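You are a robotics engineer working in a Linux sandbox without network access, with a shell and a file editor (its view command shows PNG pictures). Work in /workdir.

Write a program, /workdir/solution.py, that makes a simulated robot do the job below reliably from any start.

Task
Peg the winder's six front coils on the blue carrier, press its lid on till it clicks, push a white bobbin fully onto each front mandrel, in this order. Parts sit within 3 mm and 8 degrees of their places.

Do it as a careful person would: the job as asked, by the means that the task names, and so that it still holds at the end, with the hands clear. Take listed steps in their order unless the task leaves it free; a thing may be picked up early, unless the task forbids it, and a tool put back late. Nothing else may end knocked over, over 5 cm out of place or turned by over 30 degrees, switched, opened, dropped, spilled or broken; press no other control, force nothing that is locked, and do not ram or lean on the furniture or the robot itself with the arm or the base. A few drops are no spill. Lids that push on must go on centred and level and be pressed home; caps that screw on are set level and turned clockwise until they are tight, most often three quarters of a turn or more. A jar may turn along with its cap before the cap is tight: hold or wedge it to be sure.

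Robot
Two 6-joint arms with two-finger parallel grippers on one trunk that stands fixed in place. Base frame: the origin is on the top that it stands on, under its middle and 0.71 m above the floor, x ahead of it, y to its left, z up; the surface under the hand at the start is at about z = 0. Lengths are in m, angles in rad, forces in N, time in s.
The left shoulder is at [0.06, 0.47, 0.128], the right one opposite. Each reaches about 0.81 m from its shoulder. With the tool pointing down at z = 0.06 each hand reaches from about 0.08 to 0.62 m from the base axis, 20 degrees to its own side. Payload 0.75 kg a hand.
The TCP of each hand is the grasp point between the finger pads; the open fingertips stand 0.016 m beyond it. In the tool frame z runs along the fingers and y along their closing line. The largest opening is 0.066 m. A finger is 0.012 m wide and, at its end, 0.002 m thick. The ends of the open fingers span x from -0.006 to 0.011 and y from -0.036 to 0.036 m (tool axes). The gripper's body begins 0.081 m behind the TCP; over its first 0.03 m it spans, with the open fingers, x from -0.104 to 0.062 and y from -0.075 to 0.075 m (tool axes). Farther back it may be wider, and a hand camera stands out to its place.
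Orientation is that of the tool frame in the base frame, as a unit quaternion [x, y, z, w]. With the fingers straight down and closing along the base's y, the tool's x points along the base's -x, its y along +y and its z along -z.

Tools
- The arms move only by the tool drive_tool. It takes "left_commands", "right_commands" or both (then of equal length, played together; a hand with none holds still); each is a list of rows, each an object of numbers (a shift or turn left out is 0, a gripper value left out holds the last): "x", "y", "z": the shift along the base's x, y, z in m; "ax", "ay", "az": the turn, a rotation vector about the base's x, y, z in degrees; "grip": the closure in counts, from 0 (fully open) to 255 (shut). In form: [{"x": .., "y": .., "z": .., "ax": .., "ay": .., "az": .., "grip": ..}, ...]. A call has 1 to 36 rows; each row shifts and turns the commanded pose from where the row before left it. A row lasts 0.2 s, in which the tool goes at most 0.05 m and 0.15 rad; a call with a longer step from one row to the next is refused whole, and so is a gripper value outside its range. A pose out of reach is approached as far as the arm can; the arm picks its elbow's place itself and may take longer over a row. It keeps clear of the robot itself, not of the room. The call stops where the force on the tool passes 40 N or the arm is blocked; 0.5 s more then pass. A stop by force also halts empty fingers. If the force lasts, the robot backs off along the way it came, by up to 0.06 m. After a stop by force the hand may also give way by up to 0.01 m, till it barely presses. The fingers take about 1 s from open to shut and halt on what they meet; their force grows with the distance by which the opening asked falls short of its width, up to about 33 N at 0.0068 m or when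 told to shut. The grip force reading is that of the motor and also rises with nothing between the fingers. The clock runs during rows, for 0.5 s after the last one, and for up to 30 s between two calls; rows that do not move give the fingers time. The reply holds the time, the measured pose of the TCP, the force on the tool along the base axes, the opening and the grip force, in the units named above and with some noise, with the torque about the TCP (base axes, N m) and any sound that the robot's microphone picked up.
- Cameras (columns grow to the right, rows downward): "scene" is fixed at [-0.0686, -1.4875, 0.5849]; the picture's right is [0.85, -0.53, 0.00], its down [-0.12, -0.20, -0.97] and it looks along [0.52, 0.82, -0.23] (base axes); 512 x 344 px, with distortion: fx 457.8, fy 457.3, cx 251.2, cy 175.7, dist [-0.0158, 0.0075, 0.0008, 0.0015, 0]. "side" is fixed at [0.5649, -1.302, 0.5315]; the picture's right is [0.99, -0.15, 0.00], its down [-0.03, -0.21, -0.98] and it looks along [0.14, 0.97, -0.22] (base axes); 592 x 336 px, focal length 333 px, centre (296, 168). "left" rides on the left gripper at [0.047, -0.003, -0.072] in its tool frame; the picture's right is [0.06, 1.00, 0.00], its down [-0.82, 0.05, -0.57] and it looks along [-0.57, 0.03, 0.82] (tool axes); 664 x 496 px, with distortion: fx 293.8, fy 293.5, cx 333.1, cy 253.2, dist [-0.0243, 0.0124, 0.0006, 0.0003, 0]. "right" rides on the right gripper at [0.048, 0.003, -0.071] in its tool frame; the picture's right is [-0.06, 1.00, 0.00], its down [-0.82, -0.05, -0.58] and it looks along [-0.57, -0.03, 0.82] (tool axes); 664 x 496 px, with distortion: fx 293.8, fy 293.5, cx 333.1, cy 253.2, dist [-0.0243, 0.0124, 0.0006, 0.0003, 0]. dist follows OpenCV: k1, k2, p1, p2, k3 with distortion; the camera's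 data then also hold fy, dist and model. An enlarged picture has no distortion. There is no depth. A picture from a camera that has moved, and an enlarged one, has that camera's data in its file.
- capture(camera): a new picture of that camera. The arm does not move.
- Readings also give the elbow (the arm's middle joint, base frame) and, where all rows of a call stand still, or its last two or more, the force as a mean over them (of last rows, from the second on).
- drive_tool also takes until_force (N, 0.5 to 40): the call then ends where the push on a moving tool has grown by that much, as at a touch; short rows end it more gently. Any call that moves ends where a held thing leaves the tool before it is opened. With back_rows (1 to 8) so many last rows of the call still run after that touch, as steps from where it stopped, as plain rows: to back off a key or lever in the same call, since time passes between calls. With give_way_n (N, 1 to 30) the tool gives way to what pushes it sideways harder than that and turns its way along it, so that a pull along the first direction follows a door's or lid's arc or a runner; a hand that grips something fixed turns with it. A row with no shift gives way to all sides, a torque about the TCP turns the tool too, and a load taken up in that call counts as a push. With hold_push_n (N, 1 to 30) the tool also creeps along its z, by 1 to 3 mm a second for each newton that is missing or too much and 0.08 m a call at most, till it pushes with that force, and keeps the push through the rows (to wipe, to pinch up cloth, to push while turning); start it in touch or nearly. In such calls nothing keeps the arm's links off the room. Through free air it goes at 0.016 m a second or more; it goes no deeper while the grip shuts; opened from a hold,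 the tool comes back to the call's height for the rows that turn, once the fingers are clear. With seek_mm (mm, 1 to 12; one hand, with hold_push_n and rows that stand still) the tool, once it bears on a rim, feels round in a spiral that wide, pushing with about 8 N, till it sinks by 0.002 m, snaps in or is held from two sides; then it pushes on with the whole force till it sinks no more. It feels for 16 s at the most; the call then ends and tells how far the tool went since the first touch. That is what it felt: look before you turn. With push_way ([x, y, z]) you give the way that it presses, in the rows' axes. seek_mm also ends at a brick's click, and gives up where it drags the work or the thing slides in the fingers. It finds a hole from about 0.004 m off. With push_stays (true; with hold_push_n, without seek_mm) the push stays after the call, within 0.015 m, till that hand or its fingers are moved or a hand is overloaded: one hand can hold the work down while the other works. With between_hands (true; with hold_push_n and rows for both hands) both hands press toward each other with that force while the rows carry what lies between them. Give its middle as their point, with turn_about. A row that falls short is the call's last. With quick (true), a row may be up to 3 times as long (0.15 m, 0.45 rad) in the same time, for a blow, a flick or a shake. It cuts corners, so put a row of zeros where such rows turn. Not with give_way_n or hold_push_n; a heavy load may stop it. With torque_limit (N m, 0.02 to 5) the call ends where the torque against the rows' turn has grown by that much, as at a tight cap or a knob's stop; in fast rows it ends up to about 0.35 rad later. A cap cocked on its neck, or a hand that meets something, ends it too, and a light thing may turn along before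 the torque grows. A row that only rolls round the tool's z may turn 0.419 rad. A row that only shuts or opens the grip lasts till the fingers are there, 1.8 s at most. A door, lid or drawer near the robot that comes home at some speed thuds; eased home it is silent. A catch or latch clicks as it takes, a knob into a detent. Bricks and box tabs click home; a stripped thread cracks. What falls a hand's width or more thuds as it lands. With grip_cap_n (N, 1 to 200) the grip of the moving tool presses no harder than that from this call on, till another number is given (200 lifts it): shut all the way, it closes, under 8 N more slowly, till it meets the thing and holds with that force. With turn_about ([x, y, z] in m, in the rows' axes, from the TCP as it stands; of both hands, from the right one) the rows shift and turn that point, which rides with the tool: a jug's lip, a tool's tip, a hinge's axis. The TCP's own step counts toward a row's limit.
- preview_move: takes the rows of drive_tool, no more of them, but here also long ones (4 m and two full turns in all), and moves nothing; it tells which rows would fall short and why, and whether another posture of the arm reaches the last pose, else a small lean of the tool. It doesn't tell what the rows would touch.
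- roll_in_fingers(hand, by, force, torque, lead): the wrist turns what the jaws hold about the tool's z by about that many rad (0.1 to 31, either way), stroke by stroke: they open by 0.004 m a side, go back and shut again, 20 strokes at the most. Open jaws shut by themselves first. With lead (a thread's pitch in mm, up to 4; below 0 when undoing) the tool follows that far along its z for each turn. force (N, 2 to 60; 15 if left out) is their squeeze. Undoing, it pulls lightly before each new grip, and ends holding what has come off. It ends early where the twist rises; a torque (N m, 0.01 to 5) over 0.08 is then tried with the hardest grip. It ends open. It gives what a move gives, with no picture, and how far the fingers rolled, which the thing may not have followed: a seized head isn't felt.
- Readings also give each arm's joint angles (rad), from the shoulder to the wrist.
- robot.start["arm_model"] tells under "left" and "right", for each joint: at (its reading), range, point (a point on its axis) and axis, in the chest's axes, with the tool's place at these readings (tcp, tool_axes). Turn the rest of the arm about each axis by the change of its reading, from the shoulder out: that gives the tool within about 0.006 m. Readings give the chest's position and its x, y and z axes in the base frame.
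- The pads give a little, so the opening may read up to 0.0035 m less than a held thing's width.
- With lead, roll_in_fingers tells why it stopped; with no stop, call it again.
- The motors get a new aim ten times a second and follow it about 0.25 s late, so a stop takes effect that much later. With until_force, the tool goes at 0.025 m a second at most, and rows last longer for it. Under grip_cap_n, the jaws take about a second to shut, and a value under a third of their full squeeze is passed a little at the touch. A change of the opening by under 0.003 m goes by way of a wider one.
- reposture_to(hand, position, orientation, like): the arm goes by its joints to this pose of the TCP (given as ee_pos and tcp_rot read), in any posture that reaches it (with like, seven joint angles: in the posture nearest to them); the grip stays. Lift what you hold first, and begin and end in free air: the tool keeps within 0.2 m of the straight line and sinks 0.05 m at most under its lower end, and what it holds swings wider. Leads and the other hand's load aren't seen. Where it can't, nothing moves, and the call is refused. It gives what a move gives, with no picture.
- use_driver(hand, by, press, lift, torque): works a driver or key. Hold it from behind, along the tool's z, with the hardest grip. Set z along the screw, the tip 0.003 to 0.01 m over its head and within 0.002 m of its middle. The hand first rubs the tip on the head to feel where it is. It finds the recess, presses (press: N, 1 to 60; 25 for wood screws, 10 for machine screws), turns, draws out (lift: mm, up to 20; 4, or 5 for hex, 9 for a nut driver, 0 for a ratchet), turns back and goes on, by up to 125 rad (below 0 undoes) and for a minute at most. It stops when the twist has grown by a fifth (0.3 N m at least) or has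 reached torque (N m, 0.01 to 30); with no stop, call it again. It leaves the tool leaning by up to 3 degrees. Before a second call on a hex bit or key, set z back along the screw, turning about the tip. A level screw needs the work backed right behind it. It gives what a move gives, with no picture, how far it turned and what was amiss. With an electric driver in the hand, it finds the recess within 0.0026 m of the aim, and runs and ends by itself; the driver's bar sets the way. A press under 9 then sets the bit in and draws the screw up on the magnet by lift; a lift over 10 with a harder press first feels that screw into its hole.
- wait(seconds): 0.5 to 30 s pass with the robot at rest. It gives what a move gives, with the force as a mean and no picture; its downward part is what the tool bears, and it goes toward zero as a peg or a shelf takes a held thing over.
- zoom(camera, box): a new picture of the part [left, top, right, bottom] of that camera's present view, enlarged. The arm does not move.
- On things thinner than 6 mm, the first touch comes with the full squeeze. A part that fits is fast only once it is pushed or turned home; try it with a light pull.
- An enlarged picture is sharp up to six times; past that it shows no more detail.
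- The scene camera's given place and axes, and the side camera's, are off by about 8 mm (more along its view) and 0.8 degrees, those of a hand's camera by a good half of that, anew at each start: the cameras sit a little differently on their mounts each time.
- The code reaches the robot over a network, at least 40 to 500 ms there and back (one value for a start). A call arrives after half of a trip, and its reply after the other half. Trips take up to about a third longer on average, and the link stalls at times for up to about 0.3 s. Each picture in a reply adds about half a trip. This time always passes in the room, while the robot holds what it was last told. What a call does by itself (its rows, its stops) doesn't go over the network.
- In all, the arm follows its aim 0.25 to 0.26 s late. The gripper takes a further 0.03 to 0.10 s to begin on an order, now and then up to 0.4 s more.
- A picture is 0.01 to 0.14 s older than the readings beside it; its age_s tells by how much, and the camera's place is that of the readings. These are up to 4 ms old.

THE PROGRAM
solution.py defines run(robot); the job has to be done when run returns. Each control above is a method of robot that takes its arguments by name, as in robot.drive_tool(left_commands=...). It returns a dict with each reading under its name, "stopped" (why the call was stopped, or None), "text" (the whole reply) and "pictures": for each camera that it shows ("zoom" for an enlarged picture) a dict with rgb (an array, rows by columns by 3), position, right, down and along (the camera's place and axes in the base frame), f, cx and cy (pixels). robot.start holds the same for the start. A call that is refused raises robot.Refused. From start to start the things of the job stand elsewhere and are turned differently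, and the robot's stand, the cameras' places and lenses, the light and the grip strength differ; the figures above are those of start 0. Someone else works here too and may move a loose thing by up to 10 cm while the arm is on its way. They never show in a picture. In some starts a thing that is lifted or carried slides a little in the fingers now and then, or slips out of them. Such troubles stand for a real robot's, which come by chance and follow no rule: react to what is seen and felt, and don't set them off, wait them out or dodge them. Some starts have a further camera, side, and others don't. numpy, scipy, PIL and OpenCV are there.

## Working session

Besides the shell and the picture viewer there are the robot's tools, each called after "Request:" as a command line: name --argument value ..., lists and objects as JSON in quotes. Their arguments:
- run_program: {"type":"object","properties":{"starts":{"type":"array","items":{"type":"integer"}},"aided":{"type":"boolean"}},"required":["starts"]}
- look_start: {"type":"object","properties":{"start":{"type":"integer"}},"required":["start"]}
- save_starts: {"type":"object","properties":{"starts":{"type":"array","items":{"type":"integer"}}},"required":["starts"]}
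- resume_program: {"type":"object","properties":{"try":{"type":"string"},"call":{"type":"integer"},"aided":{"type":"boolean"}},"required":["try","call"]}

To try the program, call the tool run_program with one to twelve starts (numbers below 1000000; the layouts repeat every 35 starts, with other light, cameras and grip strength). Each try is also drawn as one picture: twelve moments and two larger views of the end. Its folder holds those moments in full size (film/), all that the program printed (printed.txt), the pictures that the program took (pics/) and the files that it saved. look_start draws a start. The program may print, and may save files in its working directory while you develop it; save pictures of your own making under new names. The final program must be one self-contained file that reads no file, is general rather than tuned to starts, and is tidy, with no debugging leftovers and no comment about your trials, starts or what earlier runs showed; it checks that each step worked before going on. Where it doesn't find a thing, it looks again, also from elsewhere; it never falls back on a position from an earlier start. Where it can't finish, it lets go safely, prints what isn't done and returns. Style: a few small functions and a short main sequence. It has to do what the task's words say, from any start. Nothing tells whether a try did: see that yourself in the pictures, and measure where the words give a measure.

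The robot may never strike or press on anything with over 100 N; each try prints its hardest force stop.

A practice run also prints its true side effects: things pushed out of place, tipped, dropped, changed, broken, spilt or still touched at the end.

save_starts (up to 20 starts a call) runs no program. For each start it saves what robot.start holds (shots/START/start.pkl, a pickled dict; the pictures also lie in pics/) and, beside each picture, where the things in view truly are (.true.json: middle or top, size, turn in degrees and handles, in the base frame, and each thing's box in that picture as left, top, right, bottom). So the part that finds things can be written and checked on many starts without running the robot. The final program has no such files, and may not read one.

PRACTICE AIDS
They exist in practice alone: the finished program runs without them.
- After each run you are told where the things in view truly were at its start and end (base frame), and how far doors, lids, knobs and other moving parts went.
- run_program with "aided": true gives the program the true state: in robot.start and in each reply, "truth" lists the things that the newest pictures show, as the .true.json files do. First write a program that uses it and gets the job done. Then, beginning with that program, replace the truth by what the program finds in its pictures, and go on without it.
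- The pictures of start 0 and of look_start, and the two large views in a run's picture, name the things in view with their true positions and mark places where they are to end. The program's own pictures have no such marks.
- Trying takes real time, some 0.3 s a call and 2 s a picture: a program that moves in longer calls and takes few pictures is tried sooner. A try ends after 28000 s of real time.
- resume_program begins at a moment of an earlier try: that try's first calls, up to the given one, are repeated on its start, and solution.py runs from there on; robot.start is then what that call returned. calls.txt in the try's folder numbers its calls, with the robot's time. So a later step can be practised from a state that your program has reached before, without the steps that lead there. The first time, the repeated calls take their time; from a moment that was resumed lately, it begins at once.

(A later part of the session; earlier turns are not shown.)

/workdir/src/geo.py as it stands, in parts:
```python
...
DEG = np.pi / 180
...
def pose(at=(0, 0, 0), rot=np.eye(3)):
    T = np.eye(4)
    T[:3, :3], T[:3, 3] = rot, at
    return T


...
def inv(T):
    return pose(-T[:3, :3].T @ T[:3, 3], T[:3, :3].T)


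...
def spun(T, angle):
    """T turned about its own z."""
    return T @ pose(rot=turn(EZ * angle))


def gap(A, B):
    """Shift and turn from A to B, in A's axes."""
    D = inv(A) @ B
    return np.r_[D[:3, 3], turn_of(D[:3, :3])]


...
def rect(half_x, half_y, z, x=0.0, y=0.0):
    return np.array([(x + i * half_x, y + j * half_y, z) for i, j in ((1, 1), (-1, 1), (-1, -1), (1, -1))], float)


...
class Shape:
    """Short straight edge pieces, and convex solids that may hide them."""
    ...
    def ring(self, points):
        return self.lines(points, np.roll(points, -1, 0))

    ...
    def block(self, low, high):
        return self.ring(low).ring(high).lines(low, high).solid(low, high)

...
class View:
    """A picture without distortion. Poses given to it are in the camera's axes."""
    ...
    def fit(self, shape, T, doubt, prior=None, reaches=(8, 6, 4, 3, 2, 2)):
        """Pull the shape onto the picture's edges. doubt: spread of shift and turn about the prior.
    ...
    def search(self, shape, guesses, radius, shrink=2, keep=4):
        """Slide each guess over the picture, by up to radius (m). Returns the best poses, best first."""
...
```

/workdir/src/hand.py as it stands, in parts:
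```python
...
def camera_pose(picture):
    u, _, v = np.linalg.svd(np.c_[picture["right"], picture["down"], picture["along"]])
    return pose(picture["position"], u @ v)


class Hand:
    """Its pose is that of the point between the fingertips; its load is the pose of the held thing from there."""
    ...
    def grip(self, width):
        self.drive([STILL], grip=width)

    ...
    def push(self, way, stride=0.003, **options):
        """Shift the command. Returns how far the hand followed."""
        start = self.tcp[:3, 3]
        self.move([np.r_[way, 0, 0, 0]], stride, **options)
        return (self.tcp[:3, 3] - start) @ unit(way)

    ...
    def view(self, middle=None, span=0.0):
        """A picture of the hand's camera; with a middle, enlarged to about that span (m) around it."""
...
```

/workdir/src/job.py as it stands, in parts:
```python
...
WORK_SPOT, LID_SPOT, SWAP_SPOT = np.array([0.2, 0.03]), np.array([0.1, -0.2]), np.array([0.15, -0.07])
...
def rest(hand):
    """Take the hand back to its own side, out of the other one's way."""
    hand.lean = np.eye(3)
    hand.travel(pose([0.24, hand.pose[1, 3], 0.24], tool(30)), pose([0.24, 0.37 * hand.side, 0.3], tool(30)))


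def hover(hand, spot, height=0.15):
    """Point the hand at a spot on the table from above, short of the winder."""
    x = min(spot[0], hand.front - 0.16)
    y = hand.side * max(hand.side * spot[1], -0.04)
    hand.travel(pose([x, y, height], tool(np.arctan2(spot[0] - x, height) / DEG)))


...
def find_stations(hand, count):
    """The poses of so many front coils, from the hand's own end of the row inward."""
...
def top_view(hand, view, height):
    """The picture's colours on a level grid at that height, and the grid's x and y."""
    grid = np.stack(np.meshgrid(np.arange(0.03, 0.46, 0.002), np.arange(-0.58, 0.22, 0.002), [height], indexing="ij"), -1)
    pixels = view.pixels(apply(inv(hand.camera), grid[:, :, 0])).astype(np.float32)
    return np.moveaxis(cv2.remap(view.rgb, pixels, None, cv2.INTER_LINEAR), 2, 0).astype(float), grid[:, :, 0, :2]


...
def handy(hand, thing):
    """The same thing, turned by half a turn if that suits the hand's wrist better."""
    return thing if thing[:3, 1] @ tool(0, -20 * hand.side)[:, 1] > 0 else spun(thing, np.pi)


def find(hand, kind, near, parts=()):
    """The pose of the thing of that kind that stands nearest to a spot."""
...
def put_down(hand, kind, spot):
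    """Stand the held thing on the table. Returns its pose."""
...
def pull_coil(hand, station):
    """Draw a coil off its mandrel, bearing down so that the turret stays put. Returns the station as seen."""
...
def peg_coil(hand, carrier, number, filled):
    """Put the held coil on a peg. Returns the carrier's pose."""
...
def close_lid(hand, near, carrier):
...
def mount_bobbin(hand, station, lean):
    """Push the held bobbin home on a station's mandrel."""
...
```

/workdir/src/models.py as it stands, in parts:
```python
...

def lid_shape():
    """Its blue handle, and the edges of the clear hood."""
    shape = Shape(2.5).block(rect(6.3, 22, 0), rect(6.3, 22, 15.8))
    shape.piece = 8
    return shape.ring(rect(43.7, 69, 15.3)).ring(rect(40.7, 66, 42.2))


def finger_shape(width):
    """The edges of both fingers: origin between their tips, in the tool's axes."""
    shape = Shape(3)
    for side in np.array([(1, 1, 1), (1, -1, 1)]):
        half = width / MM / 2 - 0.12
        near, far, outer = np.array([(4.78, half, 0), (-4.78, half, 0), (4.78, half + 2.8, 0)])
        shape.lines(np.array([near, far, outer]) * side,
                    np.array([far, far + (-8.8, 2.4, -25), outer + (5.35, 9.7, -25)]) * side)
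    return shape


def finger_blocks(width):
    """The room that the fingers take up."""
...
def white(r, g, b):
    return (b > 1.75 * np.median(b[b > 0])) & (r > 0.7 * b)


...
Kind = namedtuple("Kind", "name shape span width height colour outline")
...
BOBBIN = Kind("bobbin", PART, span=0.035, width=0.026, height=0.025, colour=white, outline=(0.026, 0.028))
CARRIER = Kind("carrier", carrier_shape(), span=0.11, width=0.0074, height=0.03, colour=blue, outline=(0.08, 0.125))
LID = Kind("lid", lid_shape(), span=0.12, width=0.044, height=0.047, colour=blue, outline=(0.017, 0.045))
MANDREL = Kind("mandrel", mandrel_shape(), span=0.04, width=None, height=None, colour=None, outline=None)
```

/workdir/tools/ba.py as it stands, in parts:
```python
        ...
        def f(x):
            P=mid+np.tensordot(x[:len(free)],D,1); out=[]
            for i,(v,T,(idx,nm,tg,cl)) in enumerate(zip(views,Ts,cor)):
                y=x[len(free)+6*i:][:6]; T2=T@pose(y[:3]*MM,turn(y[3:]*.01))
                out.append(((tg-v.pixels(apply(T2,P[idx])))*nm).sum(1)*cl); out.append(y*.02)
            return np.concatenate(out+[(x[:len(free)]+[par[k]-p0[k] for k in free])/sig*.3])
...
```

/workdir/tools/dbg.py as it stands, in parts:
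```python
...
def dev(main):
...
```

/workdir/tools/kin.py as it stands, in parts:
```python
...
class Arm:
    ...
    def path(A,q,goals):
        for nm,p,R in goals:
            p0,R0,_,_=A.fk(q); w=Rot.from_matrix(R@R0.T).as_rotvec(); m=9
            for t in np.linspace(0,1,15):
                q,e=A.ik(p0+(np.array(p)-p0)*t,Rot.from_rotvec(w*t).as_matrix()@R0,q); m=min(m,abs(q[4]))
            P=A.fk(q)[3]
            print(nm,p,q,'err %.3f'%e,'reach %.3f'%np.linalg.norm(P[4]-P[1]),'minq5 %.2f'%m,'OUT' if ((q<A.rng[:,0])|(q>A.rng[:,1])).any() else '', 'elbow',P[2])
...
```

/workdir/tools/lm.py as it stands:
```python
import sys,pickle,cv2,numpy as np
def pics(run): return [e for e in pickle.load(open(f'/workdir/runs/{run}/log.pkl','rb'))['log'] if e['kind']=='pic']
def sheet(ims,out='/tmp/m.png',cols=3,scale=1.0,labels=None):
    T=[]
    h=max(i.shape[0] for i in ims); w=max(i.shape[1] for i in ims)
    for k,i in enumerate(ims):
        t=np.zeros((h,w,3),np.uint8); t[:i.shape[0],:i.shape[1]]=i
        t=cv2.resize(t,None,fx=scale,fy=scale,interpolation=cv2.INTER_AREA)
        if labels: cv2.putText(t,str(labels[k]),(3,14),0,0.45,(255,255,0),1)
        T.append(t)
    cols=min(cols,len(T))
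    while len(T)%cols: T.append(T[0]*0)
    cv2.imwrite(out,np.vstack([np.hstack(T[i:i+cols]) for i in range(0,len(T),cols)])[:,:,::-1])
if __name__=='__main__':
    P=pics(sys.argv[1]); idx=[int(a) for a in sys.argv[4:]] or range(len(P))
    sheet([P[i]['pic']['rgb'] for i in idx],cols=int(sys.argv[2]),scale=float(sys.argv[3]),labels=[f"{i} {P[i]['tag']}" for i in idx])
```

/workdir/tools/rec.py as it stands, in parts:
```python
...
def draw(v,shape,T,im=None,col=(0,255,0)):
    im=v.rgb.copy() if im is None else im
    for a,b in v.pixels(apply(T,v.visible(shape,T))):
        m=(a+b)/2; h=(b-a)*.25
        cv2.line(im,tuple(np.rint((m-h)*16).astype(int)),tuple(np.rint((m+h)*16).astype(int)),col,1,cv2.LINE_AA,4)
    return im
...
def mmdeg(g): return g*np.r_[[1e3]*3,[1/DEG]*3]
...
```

View /tmp/m.png

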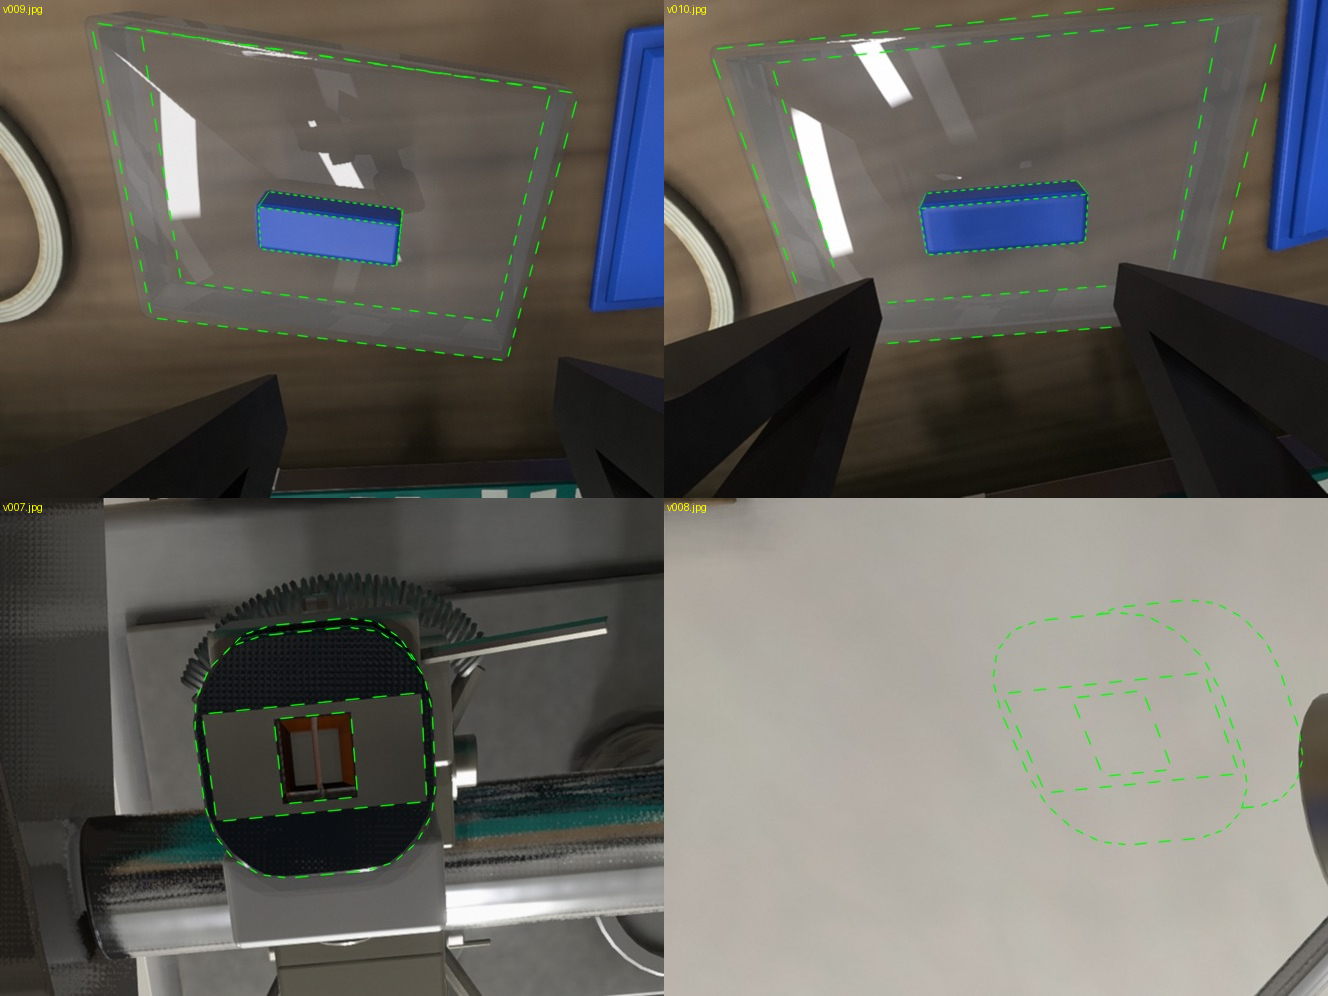

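```bash
cd /workdir && cat > /tmp/lid2.py <<'E'
import sys; sys.path[:0]=['/workdir/src','/workdir/tools']
from ba import *
from models import *
from rec import mmdeg
def handle(): return Shape(2.5).block(rect(6.3, 22, 0), rect(6.3, 22, 15.8))
def full(inner=True):
    s=handle(); s.piece=7
    s.ring(rect(43.7, 69, 15.3)).ring(rect(40.7, 66, 42.2))
    if inner: s.ring(rect(40.9,66.4,17))
    return s
H,F,F2=handle(),full(),full(False)
doubt = np.r_[[0.01] * 3, [3 * DEG] * 2, 5 * DEG]
ims=[]
for run in ('018_start0','018_start2','019_start0','019_start2'):
    for e in pics(run):
        if e.get('kind_')=='lid' and e['share']>.4:
            v=View(e['pic']); v.blockers=[(finger_blocks(e['width']),inv(e['eye']))]
            T=inv(e['camera'])@e['guess']
            gs=[spun(pose(T[:3,3]*(1+.04*k),T[:3,:3]),a*DEG) for k in range(-3,4) for a in (-3,0,3)]
            T1,sh=max([v.fit(H,t,doubt) for t in v.search(H,gs,.02,shrink=3)],key=lambda f:f[1])
            out=[]
            for S in (F,F2):
              for rs in ((8,6,4,3,2,2),(5,4,3,2,2)):
                T2,sh2=v.fit(S,T1,doubt,reaches=rs); out.append((sh2,mmdeg(gap(T1,T2))))
            print(run,e['view'],'%.2f'%sh)
            for o in out: print('   %.2f'%o[0],o[1])
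            T2,sh2=v.fit(F,T1,doubt)
            v.rgb=np.clip((v.rgb.astype(float)-30)*2.2,0,255).astype(np.uint8); ims.append(draw(v,F,T2))
sheet(ims[-3:],cols=3,scale=.8)
E
python /tmp/lid2.py
```

```text
018_start0 9 0.98
   0.65 [-0.3 -0.1 -0.8  0.2  0.   0. ]
   0.65 [-0.3 -0.1 -0.8  0.2  0.   0. ]
   0.72 [-0.3 -0.1 -0.9  0.2  0.   0. ]
   0.72 [-0.3 -0.1 -0.9  0.2  0.   0. ]
018_start0 10 1.00
   0.63 [ 0.3  0.  -0.7 -0.  -0.2  0.1]
   0.63 [ 0.3  0.  -0.7 -0.  -0.2  0.1]
   0.71 [ 0.3  0.  -0.7  0.  -0.2  0. ]
   0.72 [ 0.2 -0.  -0.4 -0.2 -0.3 -0.2]
018_start2 7 0.98
   0.65 [ 0.2 -0.   0.6  0.7  0.  -0.2]
   0.66 [ 0.2 -0.   0.5  0.7  0.  -0.2]
   0.72 [ 0.2 -0.   0.5  0.8  0.  -0.1]
   0.72 [ 0.2 -0.   0.5  0.8  0.  -0.1]
018_start2 8 1.00
   0.74 [ 0.5  0.  -1.1 -0.2  0.4  0. ]
   0.69 [ 0.2 -0.  -0.4 -0.4  0.2 -0.4]
   0.73 [ 0.2 -0.  -0.5 -0.6  0.2 -0.5]
   0.73 [ 0.2 -0.  -0.5 -0.6  0.2 -0.5]
019_start0 9 0.98
   0.64 [-0.3 -0.1 -0.7  0.1 -0.   0. ]
   0.64 [-0.3 -0.1 -0.7  0.1 -0.   0. ]
   0.68 [-0.3 -0.1 -0.7  0.2 -0.   0. ]
   0.68 [-0.3 -0.1 -0.7  0.2 -0.   0. ]
019_start0 10 0.99
   0.58 [ 0.1  0.1 -0.1  1.  -1.1  0.2]
   0.58 [ 0.1  0.1 -0.1  1.  -1.1  0.2]
   0.63 [ 0.   0.1  0.   0.9 -1.2  0.2]
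   0.63 [ 0.   0.1 -0.   0.9 -1.2  0.2]
019_start2 9 0.98
   0.67 [ 0.2 -0.   0.6  0.8  0.1 -0.2]
   0.67 [ 0.2 -0.   0.6  0.8  0.1 -0.1]
   0.74 [ 0.2 -0.   0.6  0.8  0.1 -0.1]
   0.74 [ 0.2 -0.   0.6  0.8  0.1 -0.1]
```

```bash
cd /workdir && python - <<'E'
s=open('src/models.py').read()
a=s.index('def lid_shape'); b=s.index('def finger_shape')
s=s[:a]+'''def handle_shape():
    """The lid's blue handle."""
    return Shape(2.5).block(rect(6.3, 22, 0), rect(6.3, 22, 15.8))


def hood_shape():
    """The handle with the faint edges of the lid's clear hood."""
    shape = handle_shape()
    shape.piece = 7
    return shape.ring(rect(43.7, 69, 15.3)).ring(rect(40.7, 66, 42.2))


'''+s[b:]
s=s.replace('LID = Kind("lid", lid_shape(), span=0.12,','LID = Kind("lid", handle_shape(), span=0.06,')
open('src/models.py','w').write(s)
E
cat > solution.py <<'E'
import sys; sys.path.insert(0,'/workdir/tools')
from dbg import *
def attempt(step,hand,*a):
    for k in range(3):
        try: return step(hand,*a)
        except Trouble:
            if hand.width<.004 or hand.load is None:
                hand.load=None; hand.grip(.05)
            hand.push(-hand.pose[:3,2]*.04,stride=.008)
            if k==2 or hand.load is not None: raise
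def main(R):
    l,r=Hand(R,'left'),Hand(R,'right')
    sl=find_stations(l,2); rest(l); sr=find_stations(r,4)
    lid=attempt(park_lid,r,(.25,-.09)); rest(r)
    C=attempt(draw_carrier,l,(.25,.08))
    st=pull_coil(l,sl[1]); ll=l.lean
    hover(l,WORK_SPOT); C=peg_coil(l,handy(l,C),0,[]); rest(l)
    s2=pull_coil(r,sr[0]); lr=r.lean
    C=find(r,CARRIER,WORK_SPOT,[]); C=peg_coil(r,C,2,[0])
    attempt(take_bobbin,r,(.1,-.37)); mount_bobbin(r,s2,lr)
    attempt(take_bobbin,r,(.33,-.37)); put_down(r,BOBBIN,SWAP_SPOT); rest(r)
    attempt(take_bobbin,l,SWAP_SPOT); mount_bobbin(l,st,ll); rest(l)
    close_lid(r,LID_SPOT,C); r.view(C[:3,3],.15); rest(r)
run=dev(main)
E
```

```text
(no output)
```

Request:
run_program --starts '[0,2]'

```text
start 0: the program ran to its end; ended at 358 s after 275 calls; force stops 0; side effects: none; picture: runs/020_start0/film.png
truly, at the start (base frame, m): blue coil carrier middle [0.235, 0.048, 0.013], turned -88.0 degrees; wound coil middle [0.398, 0.074, 0.227], turned -90.0 degrees; wound coil middle [0.398, -0.026, 0.227], turned -90.0 degrees; wound coil middle [0.398, -0.126, 0.227], turned -90.0 degrees; wound coil middle [0.398, -0.226, 0.227], turned -90.0 degrees; wound coil middle [0.398, -0.326, 0.227], turned -90.0 degrees; wound coil middle [0.398, -0.426, 0.227], turned -90.0 degrees; clear carrier lid middle [0.233, -0.118, 0.024], turned -101.0 degrees; wound coil middle [0.635, 0.074, 0.297], turned -90.0 degrees; wound coil middle [0.635, -0.026, 0.297], turned -90.0 degrees; wound coil middle [0.635, -0.126, 0.297], turned -90.0 degrees; wound coil middle [0.635, -0.226, 0.297], turned -90.0 degrees; wound coil middle [0.635, -0.326, 0.297], turned -90.0 degrees; wound coil middle [0.635, -0.426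, 0.297], turned -90.0 degrees; white bobbin middle [0.26, -0.381, 0.019], turned -91.0 degrees; white bobbin middle [0.259, -0.425, 0.019], turned -91.0 degrees
truly, at the end (base frame, m): blue coil carrier middle [0.2, 0.032, 0.013], turned -88.0 degrees; wound coil middle [0.22, 0.077, 0.021], turned -88.0 degrees; wound coil middle [0.398, -0.126, 0.227], turned -90.0 degrees; wound coil middle [0.398, -0.226, 0.227], turned -90.0 degrees; wound coil middle [0.398, -0.326, 0.227], turned -90.0 degrees; wound coil middle [0.221, 0.033, 0.021], turned -88.0 degrees; clear carrier lid middle [0.092, -0.198, 0.024], turned -90.0 degrees; wound coil middle [0.635, 0.074, 0.297], turned -90.0 degrees; wound coil middle [0.635, -0.026, 0.297], turned -90.0 degrees; wound coil middle [0.635, -0.126, 0.297], turned -90.0 degrees; wound coil middle [0.635, -0.226, 0.297], turned -90.0 degrees; wound coil middle [0.635, -0.326, 0.297], turned -90.0 degrees; wound coil middle [0.635, -0.426, 0.297], turned -90.0 degrees; white bobbin middle [0.258, -0.381, 0.019], turned -91.0 degrees; white bobbin middle [0.258, -0.425, 0.019], turned -91.0 degrees; white bobbin middle [0.257, -0.469, 0.019], turned -91.0 degrees
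    !! TROUBLE in find : the bobbin was not found
    !! TROUBLE in find : the bobbin was not found
    !! TROUBLE in find : the bobbin was not found
    !! TROUBLE in find : the bobbin was not found

start 2: the program ran to its end; ended at 425 s after 290 calls; force stops 0; side effects: none; picture: runs/020_start2/film.png
truly, at the start (base frame, m): blue coil carrier middle [0.241, 0.098, 0.013], turned -96.0 degrees; wound coil middle [0.448, 0.124, 0.227], turned -90.0 degrees; wound coil middle [0.448, 0.024, 0.227], turned -90.0 degrees; wound coil middle [0.448, -0.076, 0.227], turned -90.0 degrees; wound coil middle [0.448, -0.176, 0.227], turned -90.0 degrees; wound coil middle [0.448, -0.276, 0.227], turned -90.0 degrees; wound coil middle [0.448, -0.376, 0.227], turned -90.0 degrees; clear carrier lid middle [0.296, -0.074, 0.024], turned -115.0 degrees; wound coil middle [0.685, 0.124, 0.297], turned -90.0 degrees; wound coil middle [0.685, 0.024, 0.297], turned -90.0 degrees; wound coil middle [0.685, -0.076, 0.297], turned -90.0 degrees; wound coil middle [0.685, -0.176, 0.297], turned -90.0 degrees; wound coil middle [0.685, -0.276, 0.297], turned -90.0 degrees; wound coil middle [0.685, -0.376, 0.297], turned -90.0 degrees; white bobbin middle [0.295, -0.351, 0.019], turned -105.0 degrees; white bobbin middle [0.284, -0.393, 0.019], turned -105.0 degrees
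truly, at the end (base frame, m): blue coil carrier middle [0.201, 0.02, 0.013], turned -96.0 degrees; wound coil middle [0.448, 0.124, 0.227], turned -90.0 degrees; wound coil middle [0.226, 0.062, 0.021], turned -96.0 degrees; wound coil middle [0.448, -0.076, 0.227], turned -90.0 degrees; wound coil middle [0.448, -0.176, 0.227], turned -90.0 degrees; wound coil middle [0.448, -0.276, 0.227], turned -90.0 degrees; wound coil middle [0.221, 0.018, 0.021], turned -95.0 degrees; clear carrier lid middle [0.097, -0.205, 0.024], turned -91.0 degrees; wound coil middle [0.685, 0.124, 0.297], turned -90.0 degrees; wound coil middle [0.685, 0.024, 0.297], turned -90.0 degrees; wound coil middle [0.685, -0.076, 0.297], turned -90.0 degrees; wound coil middle [0.685, -0.176, 0.297], turned -90.0 degrees; wound coil middle [0.685, -0.276, 0.297], turned -90.0 degrees; wound coil middle [0.685, -0.376, 0.297], turned -90.0 degrees; white bobbin middle [0.154, -0.078, 0.01], turned -91.0 degrees; white bobbin middle [0.284, -0.393, 0.019], turned -104.0 degrees
    !! TROUBLE in find : the bobbin was not found
    !! TROUBLE in find : the bobbin was not found
    !! TROUBLE in find : the bobbin was not found
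    !! TROUBLE in find : the bobbin was not found
```

```bash
cd /workdir && sed -n '/> park_lid/,/> take_bobbin/p' runs/020_start2/log.txt | cut -c1-130 | grep -v "^[0-9]* approach"
```

```text
> park_lid r call 13
  > find r lid call 13
14 hover r t 27.1 [252.8 -94.3 166.9] F [-1.3 -2.9 -1.3] w 45.0 0.0  
      sightings [(295, -67)] tray 0.356
16 hover r t 29.1 [276.7 -66.6 165.4] F [-1.7 -3.9  0.2] w 45.0 0.1  
      sightings [(297, -64)] tray 0.356
    look v007 lid sh 0.97 [ 2.7  2.   2.8  1.2 -1.1 -0.6] at [299.1 -67.7  44.2]
    lean 0
  > grab r lid call 18
19 grab r t 32.4 [302.7 -73.6  89.4] F [-0.2  0.5  1.2] w 52.9 0.1  
    look v008 lid sh 0.91 [ 2.  -1.2  0.6  0.5  1.   0.2] at [297.7 -70.8  43.9]
      approach 3 calls, miss [-0.2  0.   0.3  0.   0.1 -0. ]
24 grab r t 39.5 [301.5 -73.2  48.6] F [-1.4 -0.4  0.4] w 52.9 0.0  
25 grab r t 41.3 [301.4 -73.3  48.2] F [-1.6 -0.7  4.3] w 42.9 32.7  
26 lift r t 42.7 [302.2 -71.8  66.7] F [ 0.2  0.5 -2.9] w 42.9 33.1  
27 lift r t 44.3 [294.6 -73.2 113.2] F [  2.7   0.8 -10.9] w 43.4 33.1  
    look v009 lid sh 0.73 [-0.  -0.3 -1.   1.8 10.2 -1. ] at [291.3 -71.1 109.9]
    load [  0.8   0.5 -12.6   1.6  10.   -1. ]
  > put_down r lid call 28
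29 put_down r t 48.1 [ 105.1 -197.7   94.8] F [0.5 0.4 0.8] w 43.2 33.3  
30 touch_down r t 49.3 [ 105.1 -197.5   88.5] F [ 0.8 -0.2  0.8] w 43.2 32.7  
31 touch_down r t 53.5 [ 104.2 -200.9   59.8] F [ 0.1 -1.  -1. ] w 43.2 33.0 stopped in row 17 (right hand): the force on the tool
32 let_go r t 54.8 [ 104.  -201.5   59.8] F [-0.6 -0.9 -0.2] w 53.1 0.1  
33 let_go r t 56.6 [  98.3 -201.3   94.7] F [ 0.8  1.2 -2.5] w 53.1 0.0  
34 rest r t 60.5 [ 234.1 -366.3  317.4] F [ 0.   0.8 -1.6] w 53.1 0.0  
> draw_carrier l call 34
  > find l carrier call 34
35 hover l t 63.7 [254.8  82.8 163.1] F [-2.   4.1 -2.2] w 45.3 0.0  
      sightings [(234, 104)] tray 0.350
    look v010 carrier sh 0.67 [ 2.3 -1.4 -3.4 -0.5 -2.9 -0. ] at [237.  105.9  33.4]
    lean 0
  > grab l carrier call 37
38 grab l t 67.3 [220.1  64.7  75.2] F [ 0.1 -0.6  2. ] w 15.9 0.1  
    look v011 carrier sh 0.77 [-0.4 -1.3 -1.6 -0.1 -1.  -0.2] at [243.1 104.8  34.4]
      approach 1 calls, miss [ 0.5 -0.2  0.1  0.2 -0.1  0.2]
41 grab l t 71.8 [219.6  63.2  33.9] F [ 0.4 -1.5  2. ] w 15.9 0.0  
42 grab l t 73.3 [218.8  63.6  33.1] F [0.1 0.2 3.4] w 6.7 32.9  
43 draw_carrier l t 76.4 [180.5 -10.2  34.1] F [-0.6  5.6  1.2] w 6.7 33.1  
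44 touch_down l t 77.7 [180.7 -12.   34. ] F [ 0.6  0.7 12.3] w 6.7 33.0  
45 touch_down l t 79.8 [180.5 -14.   33.8] F [-0.4  2.7 -0.7] w 6.7 33.4 stopped in row 6 (left hand): the force on the tool chang
46 let_go l t 81.1 [181. -15.  34.] F [-0.1 -1.4  0.3] w 16.8 0.0  
47 let_go l t 83.1 [181.8 -15.   66.3] F [-0.3  0.2 -2.9] w 16.8 0.0  
> pull_coil l call 47
48 face l t 87.2 [375.   34.  229.9] F [ 0.4 -0.9  0.8] w 44.7 0.0  
  look v012 coil sh 0.94 [-0.6  2.8 -0.5 -2.3 -0.4  1.1] at [449.8  41.6 228.4]
  > grab l coil call 49
50 grab l t 89.5 [406.6  39.  230.1] F [-1.6  5.3 -0.3] w 34.8 0.0  
    look v013 coil sh 0.80 [ 0.6  0.1 -1.2  0.2  0.9 -0. ] at [448.9  39.4 227.3]
      approach 1 calls, miss [ 0.7 -0.6  0.   0.1  0.  -0.1]
53 grab l t 93.8 [443.8  37.7 229.3] F [-1.4  5.   0.5] w 34.8 0.0  
54 grab l t 95.1 [444.3  38.  229.7] F [-3.   4.5  0.4] w 24.3 32.7  
55 slide l t 96.1 [444.4  38.3 229.7] F [ 2.  -3.5 -0.9] w 24.3 33.2  
56 slide l t 98.0 [442.5  38.5 229.6] F [11.4 -3.9  4.6] w 24.3 33.0  
57 slide l t 99.0 [441.9  38.4 229.8] F [16.1 -8.   2.8] w 24.3 32.9  
58 slide l t 100.0 [440.7  38.8 229.9] F [ 19.1 -10.8   2.3] w 24.3 32.9  
59 slide l t 101.0 [439.3  38.5 229.9] F [ 18.6 -10.3   2.9] w 24.3 32.4  
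60 slide l t 102.1 [437.2  38.8 230. ] F [ 19.2 -11.6   2.6] w 24.3 32.7  
61 slide l t 103.2 [435.6  38.6 230. ] F [17.6 -9.6  2. ] w 24.3 32.8  
62 slide l t 104.2 [433.5  38.7 230.4] F [ 18.4 -11.2   2.8] w 24.3 33.3  
63 slide l t 105.2 [426.6  37.5 229.2] F [ 4.  -2.  -0.4] w 24.3 33.5  
    slide -> 0.0177
64 face l t 106.5 [345.1  18.4 225.2] F [-0.1 -5.6 -0.5] w 24.3 32.4  
65 hover l t 110.4 [205.5  34.7 165.9] F [-2.9  4.9  0.5] w 24.3 32.8  
> peg_coil l call 65
66 peg_coil l t 111.8 [230.1  70.2 101.5] F [ 1.4 -4.5 -0.4] w 24.3 32.7  
  look v014 carrier sh 0.93 [ 3.7  0.2 -0.6 -0.5  0.2  2.7] at [200.5  27.9  34.9]
68 peg_coil l t 114.4 [230.5  68.1  66.6] F [ 0.5 -0.5  1.7] w 24.3 33.5  
    look v015 coil sh 0.83 [ 0.6 -0.6  1.2 -1.4 -0.1  0.1] at [228.   68.8  60.9]
    load [ -0.5   0.3 -10.2  -1.4  -0.    0.1]
  look v016 carrier sh 0.81 [-0.6 -0.1  0.3 -0.3  0.1 -0.1] at [200.7  28.   34.5]
    approach 6 calls, miss [ 0.5  0.  -0.2  0.1  0.1 -0. ]
77 peg_coil l t 126.6 [230.9  67.6  47.3] F [-0.7 -1.1  0.8] w 24.2 33.4  
78 peg_coil l t 128.1 [231.1  67.4  38.3] F [ 0.4 -1.2  4.1] w 24.2 33.3  
79 let_go l t 129.7 [231.7  67.7  38.2] F [ 0.5 -1.1  0.5] w 34.9 0.1  
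80 let_go l t 131.8 [231.9  68.   72.5] F [-0.3  0.5 -2.4] w 34.9 0.1  
  look v017 coil sh 0.81 [-0.1  0.8  2.1  1.2  1.9  0.1] at [228.4  69.   32.6]
82 rest l t 136.9 [237.4 364.2 325.6] F [ 0.2 -1.9  1.3] w 34.9 0.0  
> pull_coil r call 82
83 face r t 140.4 [ 360.6 -368.4  224. ] F [-1.2  0.1  1.8] w 45.0 0.1  
  look v018 coil sh 0.94 [ 2.1  0.4  1.  -1.5  1.4 -0.6] at [ 436.9 -367.9  223.1]
  > grab r coil call 84
85 grab r t 142.6 [ 391.  -369.7  228.9] F [-2.6 -0.5  0.9] w 35.4 0.0  
    look v019 coil sh 0.80 [ 1.1 -0.6 -1.2 -0.   0.7 -0.3] at [ 435.6 -370.1  223.5]
      approach 1 calls, miss [-0.2  0.2 -0.6 -0.3  0.3  0.1]
88 grab r t 147.0 [ 431.4 -370.1  227.3] F [-2.9 -0.8 -0.3] w 35.4 0.0  
89 grab r t 148.4 [ 431.9 -370.3  227.4] F [-6.4 -0.9  0.3] w 22.7 33.3  
90 slide r t 149.4 [ 431.4 -370.2  227.7] F [10.6  2.5  0.5] w 22.7 33.1  
91 slide r t 151.3 [ 427.8 -370.   227.5] F [17.4  1.4  3.4] w 22.7 32.8  
92 slide r t 152.3 [ 426.4 -370.   227.6] F [20.   2.4  5. ] w 22.7 33.5  
93 slide r t 153.6 [ 423.8 -370.   227.6] F [21.   1.8  4.8] w 22.7 33.0  
94 slide r t 154.7 [ 421.8 -370.1  227.4] F [19.5  1.8  4.2] w 22.7 33.0  
95 slide r t 155.7 [ 420.3 -370.2  227.3] F [20.3  1.4  4.9] w 22.7 32.6  
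96 slide r t 156.8 [ 414.6 -369.6  226.2] F [ 2.9 -0.1  3.9] w 22.7 33.1  
    slide -> 0.0173
97 face r t 158.1 [ 356.8 -367.6  219.5] F [ 2.7  0.6 -0.2] w 22.7 32.4  
> find r carrier call 97
98 hover r t 162.0 [203.9  30.1 164. ] F [-1.6 -5.7  0.4] w 22.7 33.1  
    sightings [(199, 32)] tray 0.356
  look v020 carrier sh 0.66 [ 2.1  3.5 -2.7  1.2  1.5 -0. ] at [201.4  28.6  32.7]
> peg_coil r call 100
101 peg_coil r t 165.3 [222.4  22.1  97.3] F [1.4 6.5 0.1] w 22.7 33.2  
  look v021 carrier sh 0.75 [-1.3 -0.6  1.2  0.4 -0.1 -0.2] at [199.5  25.7  31.6]
103 peg_coil r t 168.1 [223.8  22.8  62.2] F [-0.3 -1.3  0.2] w 22.7 33.0  
    look v022 coil sh 0.79 [-0.   0.3  0.5  1.  -0.6  0.5] at [221.4  23.3  57.8]
    load [  0.3   0.1 -11.7   1.3  -1.2   0.4]
  look v023 carrier sh 0.77 [-0.1 -0.3  0.7 -0.7  0.7 -0.1] at [199.5  25.7  30.9]
    approach 2 calls, miss [-0.2  0.6  0.7 -0.3  0.  -0.4]
108 peg_coil r t 174.4 [223.4  22.6  40.9] F [0.1 1.2 1.2] w 22.7 33.0  
109 peg_coil r t 175.9 [223.3  23.   33.6] F [1.4 1.1 9.4] w 22.7 33.1  
110 let_go r t 177.9 [223.3  23.1  33.7] F [0.1 0.5 0.7] w 34.7 0.0  
111 let_go r t 179.8 [224.3  24.6  68.1] F [-0.1 -0.5 -2.7] w 34.7 0.1  
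  look v024 coil sh 0.82 [-0.6 -0.1  0.9  0.1  1.3 -0.7] at [221.2  23.5  29.7]
> take_bobbin r call 112
```

```bash
cd /workdir && sed -n '/> take_bobbin/,/Traceback/p' runs/020_start2/log.txt | cut -c1-130 | grep -v "^[0-9]* approach" | head -90; echo; sed -n '/> take_bobbin/,/Traceback/p' runs/020_start0/log.txt | cut -c1-130 | grep -v "^[0-9]* approach" | head -24
```

```text
> take_bobbin r call 112
  > find r bobbin call 112
113 hover r t 184.3 [ 104.8 -368.2  183.6] F [-1.2  1.9  1.2] w 34.7 0.0  
      sightings [(332, -571)] tray 0.364
115 hover r t 187.6 [ 272.4 -569.7  164.8] F [-1.7  0.9 -1.2] w 34.7 0.1  
      sightings [(275, -447), (283, -401), (298, -366)] tray 0.344
    look v025 coil sh 0.80 [-2.8 -5.1  3.3 -1.   1.  14.2] at [ 272.2 -441.9   21.7]
    lean 0
  > grab r bobbin call 117
118 grab r t 191.4 [ 272.  -438.9   71.7] F [ 0.  -1.3 -0.3] w 34.7 0.0  
    look v026 coil sh 0.82 [-2.9  4.7 -1.8 -1.5  0.5 -0.8] at [ 274.3 -435.7   26. ]
      approach 1 calls, miss [-0.6  0.3 -0.6  0.1  0.1 -0.1]
121 grab r t 195.7 [ 276.9 -436.3   29.8] F [ 1.2 -1.   1.6] w 34.7 0.0  
122 grab r t 196.9 [ 276.1 -436.5   28.9] F [-1.8 -0.3  5.1] w 22.4 32.7  
123 lift r t 198.4 [ 278.5 -436.2   47.9] F [ 0.4 -0.2 -1.6] w 22.4 33.0  
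124 lift r t 199.8 [ 280.5 -435.5  106.1] F [ 1.1 -0.3 -1.6] w 22.4 33.2  
    look v027 coil sh 0.86 [ 1.2 -0.  -1.  -0.4 -0.8 -0.7] at [ 277.6 -435.2  104.1]
    load [  0.6  -0.6 -14.   -0.6  -1.1  -0.1]
> mount_bobbin r call 125
126 face r t 204.8 [ 360.6 -372.   244. ] F [-0.4 -0.1  1.8] w 22.4 33.1  
    look v028 coil sh 0.89 [ 0.2 -0.9  2.   0.7 -0.3 -0.4] at [ 364.5 -373.1  240.2]
    load [  0.7  -1.4 -12.    0.2  -1.3  -0.4]
128 mount_bobbin r t 206.8 [ 390.5 -367.9  249.5] F [-2.9 -0.9  0. ] w 22.6 33.1  
  look v029 mandrel sh 0.80 [ 0.3  0.6 -5.  -0.5 -3.6 -0.2] at [ 430.6 -369.5  223.5]
130 mount_bobbin r t 208.6 [ 410.1 -369.   246.7] F [-2.4 -1.1 -1. ] w 22.6 32.9  
  look v030 mandrel sh 0.72 [ 1.3 -0.2 -1.9 -1.8  0.7 -0.2] at [ 433.7 -369.8  223.7]
    approach 2 calls, miss [-0.2  0.2 -0.2 -0.  -0.  -0.1]
134 mount_bobbin r t 213.6 [ 419.6 -369.9  227.3] F [-12.4  -3.7   0.6] w 22.5 32.8  
135 slide r t 214.7 [ 420.1 -369.8  227.2] F [-17.9  -3.5   1. ] w 22.5 32.7  
136 slide r t 216.5 [ 423.9 -369.9  227.5] F [-17.2  -1.6   0. ] w 22.5 33.2  
137 slide r t 217.5 [ 425.4 -369.8  227.1] F [-20.2  -2.    0.3] w 22.5 33.4  
138 slide r t 218.6 [ 426.9 -369.8  227.3] F [-20.3  -2.7   1.1] w 22.5 32.9  
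139 slide r t 219.6 [ 428.2 -369.7  227.1] F [-22.1  -1.4  -0.1] w 22.5 32.6  
140 slide r t 220.7 [ 432.4 -370.2  227.2] F [-12.3  -1.6  -1.4] w 22.4 33.6  
141 slide r t 221.7 [ 433.7 -370.2  227.1] F [-22.9  -1.9  -0.2] w 22.4 32.9  
142 slide r t 222.7 [ 433.9 -370.2  226.9] F [-30.7  -4.8   1.7] w 22.4 32.7  
143 slide r t 224.6 [ 434.4 -370.4  226.9] F [-19.4  -4.3   0.5] w 22.3 32.9  
    slide -> 0.0143
144 let_go r t 226.7 [ 434.3 -370.3  226.9] F [0.2 0.3 0.8] w 35.0 0.0  
145 let_go r t 228.8 [ 400.7 -369.1  230.7] F [ 3.   1.7 -1.1] w 35.0 0.0  
  look v031 coil sh 0.85 [ 0.5 -0.2  0.4 -0.6  0.1 -0.1] at [ 436.  -369.8  223.5]
147 face r t 230.8 [ 358.4 -368.4  230.9] F [ 2.9  1.3 -0.3] w 35.0 0.1  
> take_bobbin r call 147
  > find r bobbin call 147
148 hover r t 233.8 [ 272.3 -371.2  167.4] F [-3.  -0.2 -2. ] w 35.0 0.0  
      sightings [(448, -70)] tray 0.356
150 hover r t 237.5 [269.3 -73.8 160.5] F [-0.6 -4.3 -0.2] w 35.0 0.0  
      sightings [] tray 0.352
152 hover r t 241.1 [ 165.2 -370.5  268.2] F [ 0.2  0.3 -1.6] w 35.0 0.0  
      sightings [(252, -376), (262, -333), (303, -344)] tray 0.362
154 hover r t 243.8 [ 275.2 -343.2  164.7] F [0.8 1.2 1. ] w 35.0 0.1  
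      sightings [] tray 0.356
156 hover r t 246.0 [ 279.6 -367.3  257.5] F [-2.1 -0.4 -0.5] w 35.0 0.1  
      sightings [(242, -422), (252, -380), (263, -337), (293, -390), (303, -347)] tray 0.356
158 hover r t 248.2 [ 274.2 -349.5  166.9] F [ 1.5 -0.3  0.7] w 35.0 0.1  
      sightings [] tray 0.356
160 hover r t 250.8 [ 166.  -248.3  257. ] F [-1.  -2.4 -1.7] w 35.0 0.1  
      sightings [(244, -332)] tray 0.360
162 hover r t 253.3 [ 246.7 -334.8  166.7] F [ 0.  -0.1  1.6] w 35.0 0.1  
      sightings [] tray 0.358
164 hover r t 255.7 [ 280.2 -249.9  255.5] F [-1.9 -1.3 -1.7] w 35.0 0.1  
      sightings [(242, -417), (252, -374), (263, -332), (293, -386), (303, -345), (341, -572), (409, -122)] tray 0.356
166 hover r t 258.1 [ 275.  -344.7  169.9] F [1.8 2.2 0. ] w 35.0 0.0  
      sightings [] tray 0.356
168 hover r t 260.9 [ 165.4 -487.9  260.7] F [ 0.5  0.5 -1.6] w 35.0 0.2  
      sightings [(242, -569), (258, -347)] tray 0.359
170 hover r t 263.8 [ 261.1 -350.7  165.5] F [-1.3 -1.5 -1.3] w 35.0 0.0  
      sightings [] tray 0.358
172 hover r t 266.4 [ 277.2 -487.9  257.1] F [-0.7  0.3 -1.5] w 35.0 0.1  
      sightings [(239, -429), (249, -389), (259, -347), (290, -398), (300, -357)] tray 0.352
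174 hover r t 269.1 [ 276.9 -359.4  166.1] F [ 0.6 -1.7  0.9] w 35.0 0.1  
      sightings [] tray 0.356
    !! TROUBLE in find : the bobbin was not found
176  r t 270.8 [ 277.1 -359.3  165.5] F [0.5 0.3 0.8] w 50.0 0.1  
177  r t 272.8 [ 272.3 -357.   206. ] F [ 0.2 -1.1 -2.1] w 50.0 0.0  
> take_bobbin r call 177
  > find r bobbin call 177
178 hover r t 274.1 [ 271.  -370.2  166.9] F [2.8 0.4 1. ] w 50.0 0.0  
      sightings [(452, -44)] tray 0.356
180 hover r t 277.9 [270.7 -47.2 160.2] F [-0.2 -3.7 -0.4] w 50.0 0.1  
      sightings [] tray 0.354
182 hover r t 281.8 [ 165.5 -370.4  266.7] F [ 0.4  1.5 -0.2] w 50.0 0.0  
      sightings [(251, -375), (262, -332), (291, -387), (303, -343)] tray 0.362
184 hover r t 284.4 [ 276.  -343.3  168.1] F [0.4 0.4 1. ] w 50.0 0.1  
      sightings [] tray 0.356
186 hover r t 286.7 [ 279.7 -367.4  257.3] F [-2.5  0.2 -1.8] w 50.0 0.0  
      sightings [(242, -422), (252, -380), (263, -337), (293, -390), (304, -347)] tray 0.356
188 hover r t 288.9 [ 275.2 -349.4  165.7] F [ 0.9 -1.5  1. ] w 50.0 0.0  
      sightings [] tray 0.356
190 hover r t 291.6 [ 165.6 -247.9  258.7] F [-1.2 -2.1 -1.9] w 50.0 0.1  

> take_bobbin r call 114
  > find r bobbin call 114
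115 hover r t 175.1 [ 105.5 -368.9  183.8] F [-0.5  1.9  0.6] w 35.0 0.0  
      sightings [] tray 0.306
117 hover r t 177.2 [ 161.9 -369.1  254.5] F [-0.8  0.2 -3.2] w 35.0 0.0  
      sightings [(258, -386)] tray 0.304
119 hover r t 179.3 [ 234.  -384.1  168. ] F [0.4 0.1 2. ] w 35.0 0.1  
      sightings [(251, -330), (373, -132)] tray 0.302
    look v027 coil sh 0.05 [11.2 10.3  5.6 -0.1  1.9 45.1] at [ 252.6 -346.2   19.4]
    look v028 coil sh 0.00 [-0. -0.  0.  0. -0.  0.] at [ 373. -132.   25.]
123 hover r t 182.6 [ 231.6 -368.8  253. ] F [-0.6 -0.9 -2.2] w 35.0 0.1  
      sightings [(259, -474), (260, -429), (261, -384)] tray 0.302
125 hover r t 184.4 [ 231.1 -383.4  168.9] F [0.1 0.5 1.7] w 35.0 0.0  
      sightings [] tray 0.302
127 hover r t 186.9 [ 166.3 -251.4  254.7] F [-0.9 -3.1 -2.1] w 35.0 0.0  
      sightings [] tray 0.306
129 hover r t 188.8 [ 230.3 -249.3  255.7] F [0.3 0.1 1.9] w 35.0 0.0  
      sightings [(219, -478), (221, -430), (222, -387), (260, -478), (260, -433), (261, -388)] tray 0.304
131 hover r t 191.2 [ 226.3 -389.2  168.8] F [1.1 1.4 1.5] w 35.0 0.1  
      sightings [(305, -563)] tray 0.304
    look v029 coil sh 0.00 [-0.  0.  0.  0. -0. -0.] at [ 306. -564.   25.]
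134 hover r t 194.1 [ 165.  -489.3  257. ] F [ 0.   0.7 -3.3] w 35.0 0.0  
      sightings [(251, -428)] tray 0.298
136 hover r t 196.4 [ 232.8 -428.1  167.3] F [ 1.5 -1.3  1.1] w 35.0 0.0  
```

```bash
cd /workdir && cat > /tmp/w.py <<'E'
import sys; sys.path[:0]=['/workdir/src','/workdir/tools']
from ba import *
from job import *
ims=[]
class Hh: pass
for run,ns in (('020_start0',(116,120,126)),('020_start2',(114,149,155))):
    for e in pics(run):
        if e['n'] in ns:
            v=View(e['pic']); h=Hh(); h.camera=camera_pose(e['pic'])
            c,g=top_view(h,v,.025)
            m=white(*c); t=np.moveaxis(c,0,2).astype(np.uint8)
            t2=t.copy(); t2[m]=(255,0,0)
            ims.append(np.hstack([cv2.resize(v.rgb,(576,430)),np.vstack([t[::-1,::-1],t2[::-1,::-1]])]))
sheet(ims,cols=2,scale=.8)
E
python /tmp/w.py
```

```text
Traceback (most recent call last):
  File "/tmp/w.py", line 13, in <module>
    ims.append(np.hstack([cv2.resize(v.rgb,(576,430)),np.vstack([t[::-1,::-1],t2[::-1,::-1]])]))
               ~~~~~~~~~^^^^^^^^^^^^^^^^^^^^^^^^^^^^^^^^^^^^^^^^^^^^^^^^^^^^^^^^^^^^^^^^^^^^^^^
ValueError: all the input array dimensions except for the concatenation axis must match exactly, but along dimension 0, the array at index 0 has size 430 and the array at index 1 has size 432
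```

View /tmp/m.png

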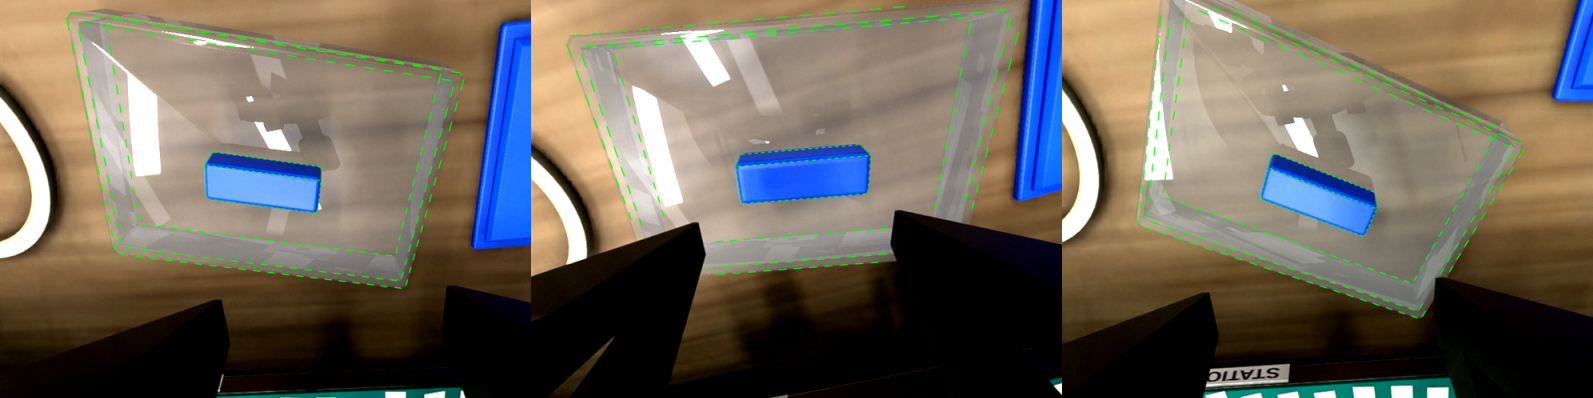

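```bash
cd /workdir && sed -i 's/(576,430)/(576,432)/' /tmp/w.py && python /tmp/w.py
```

```text
(no output)
```

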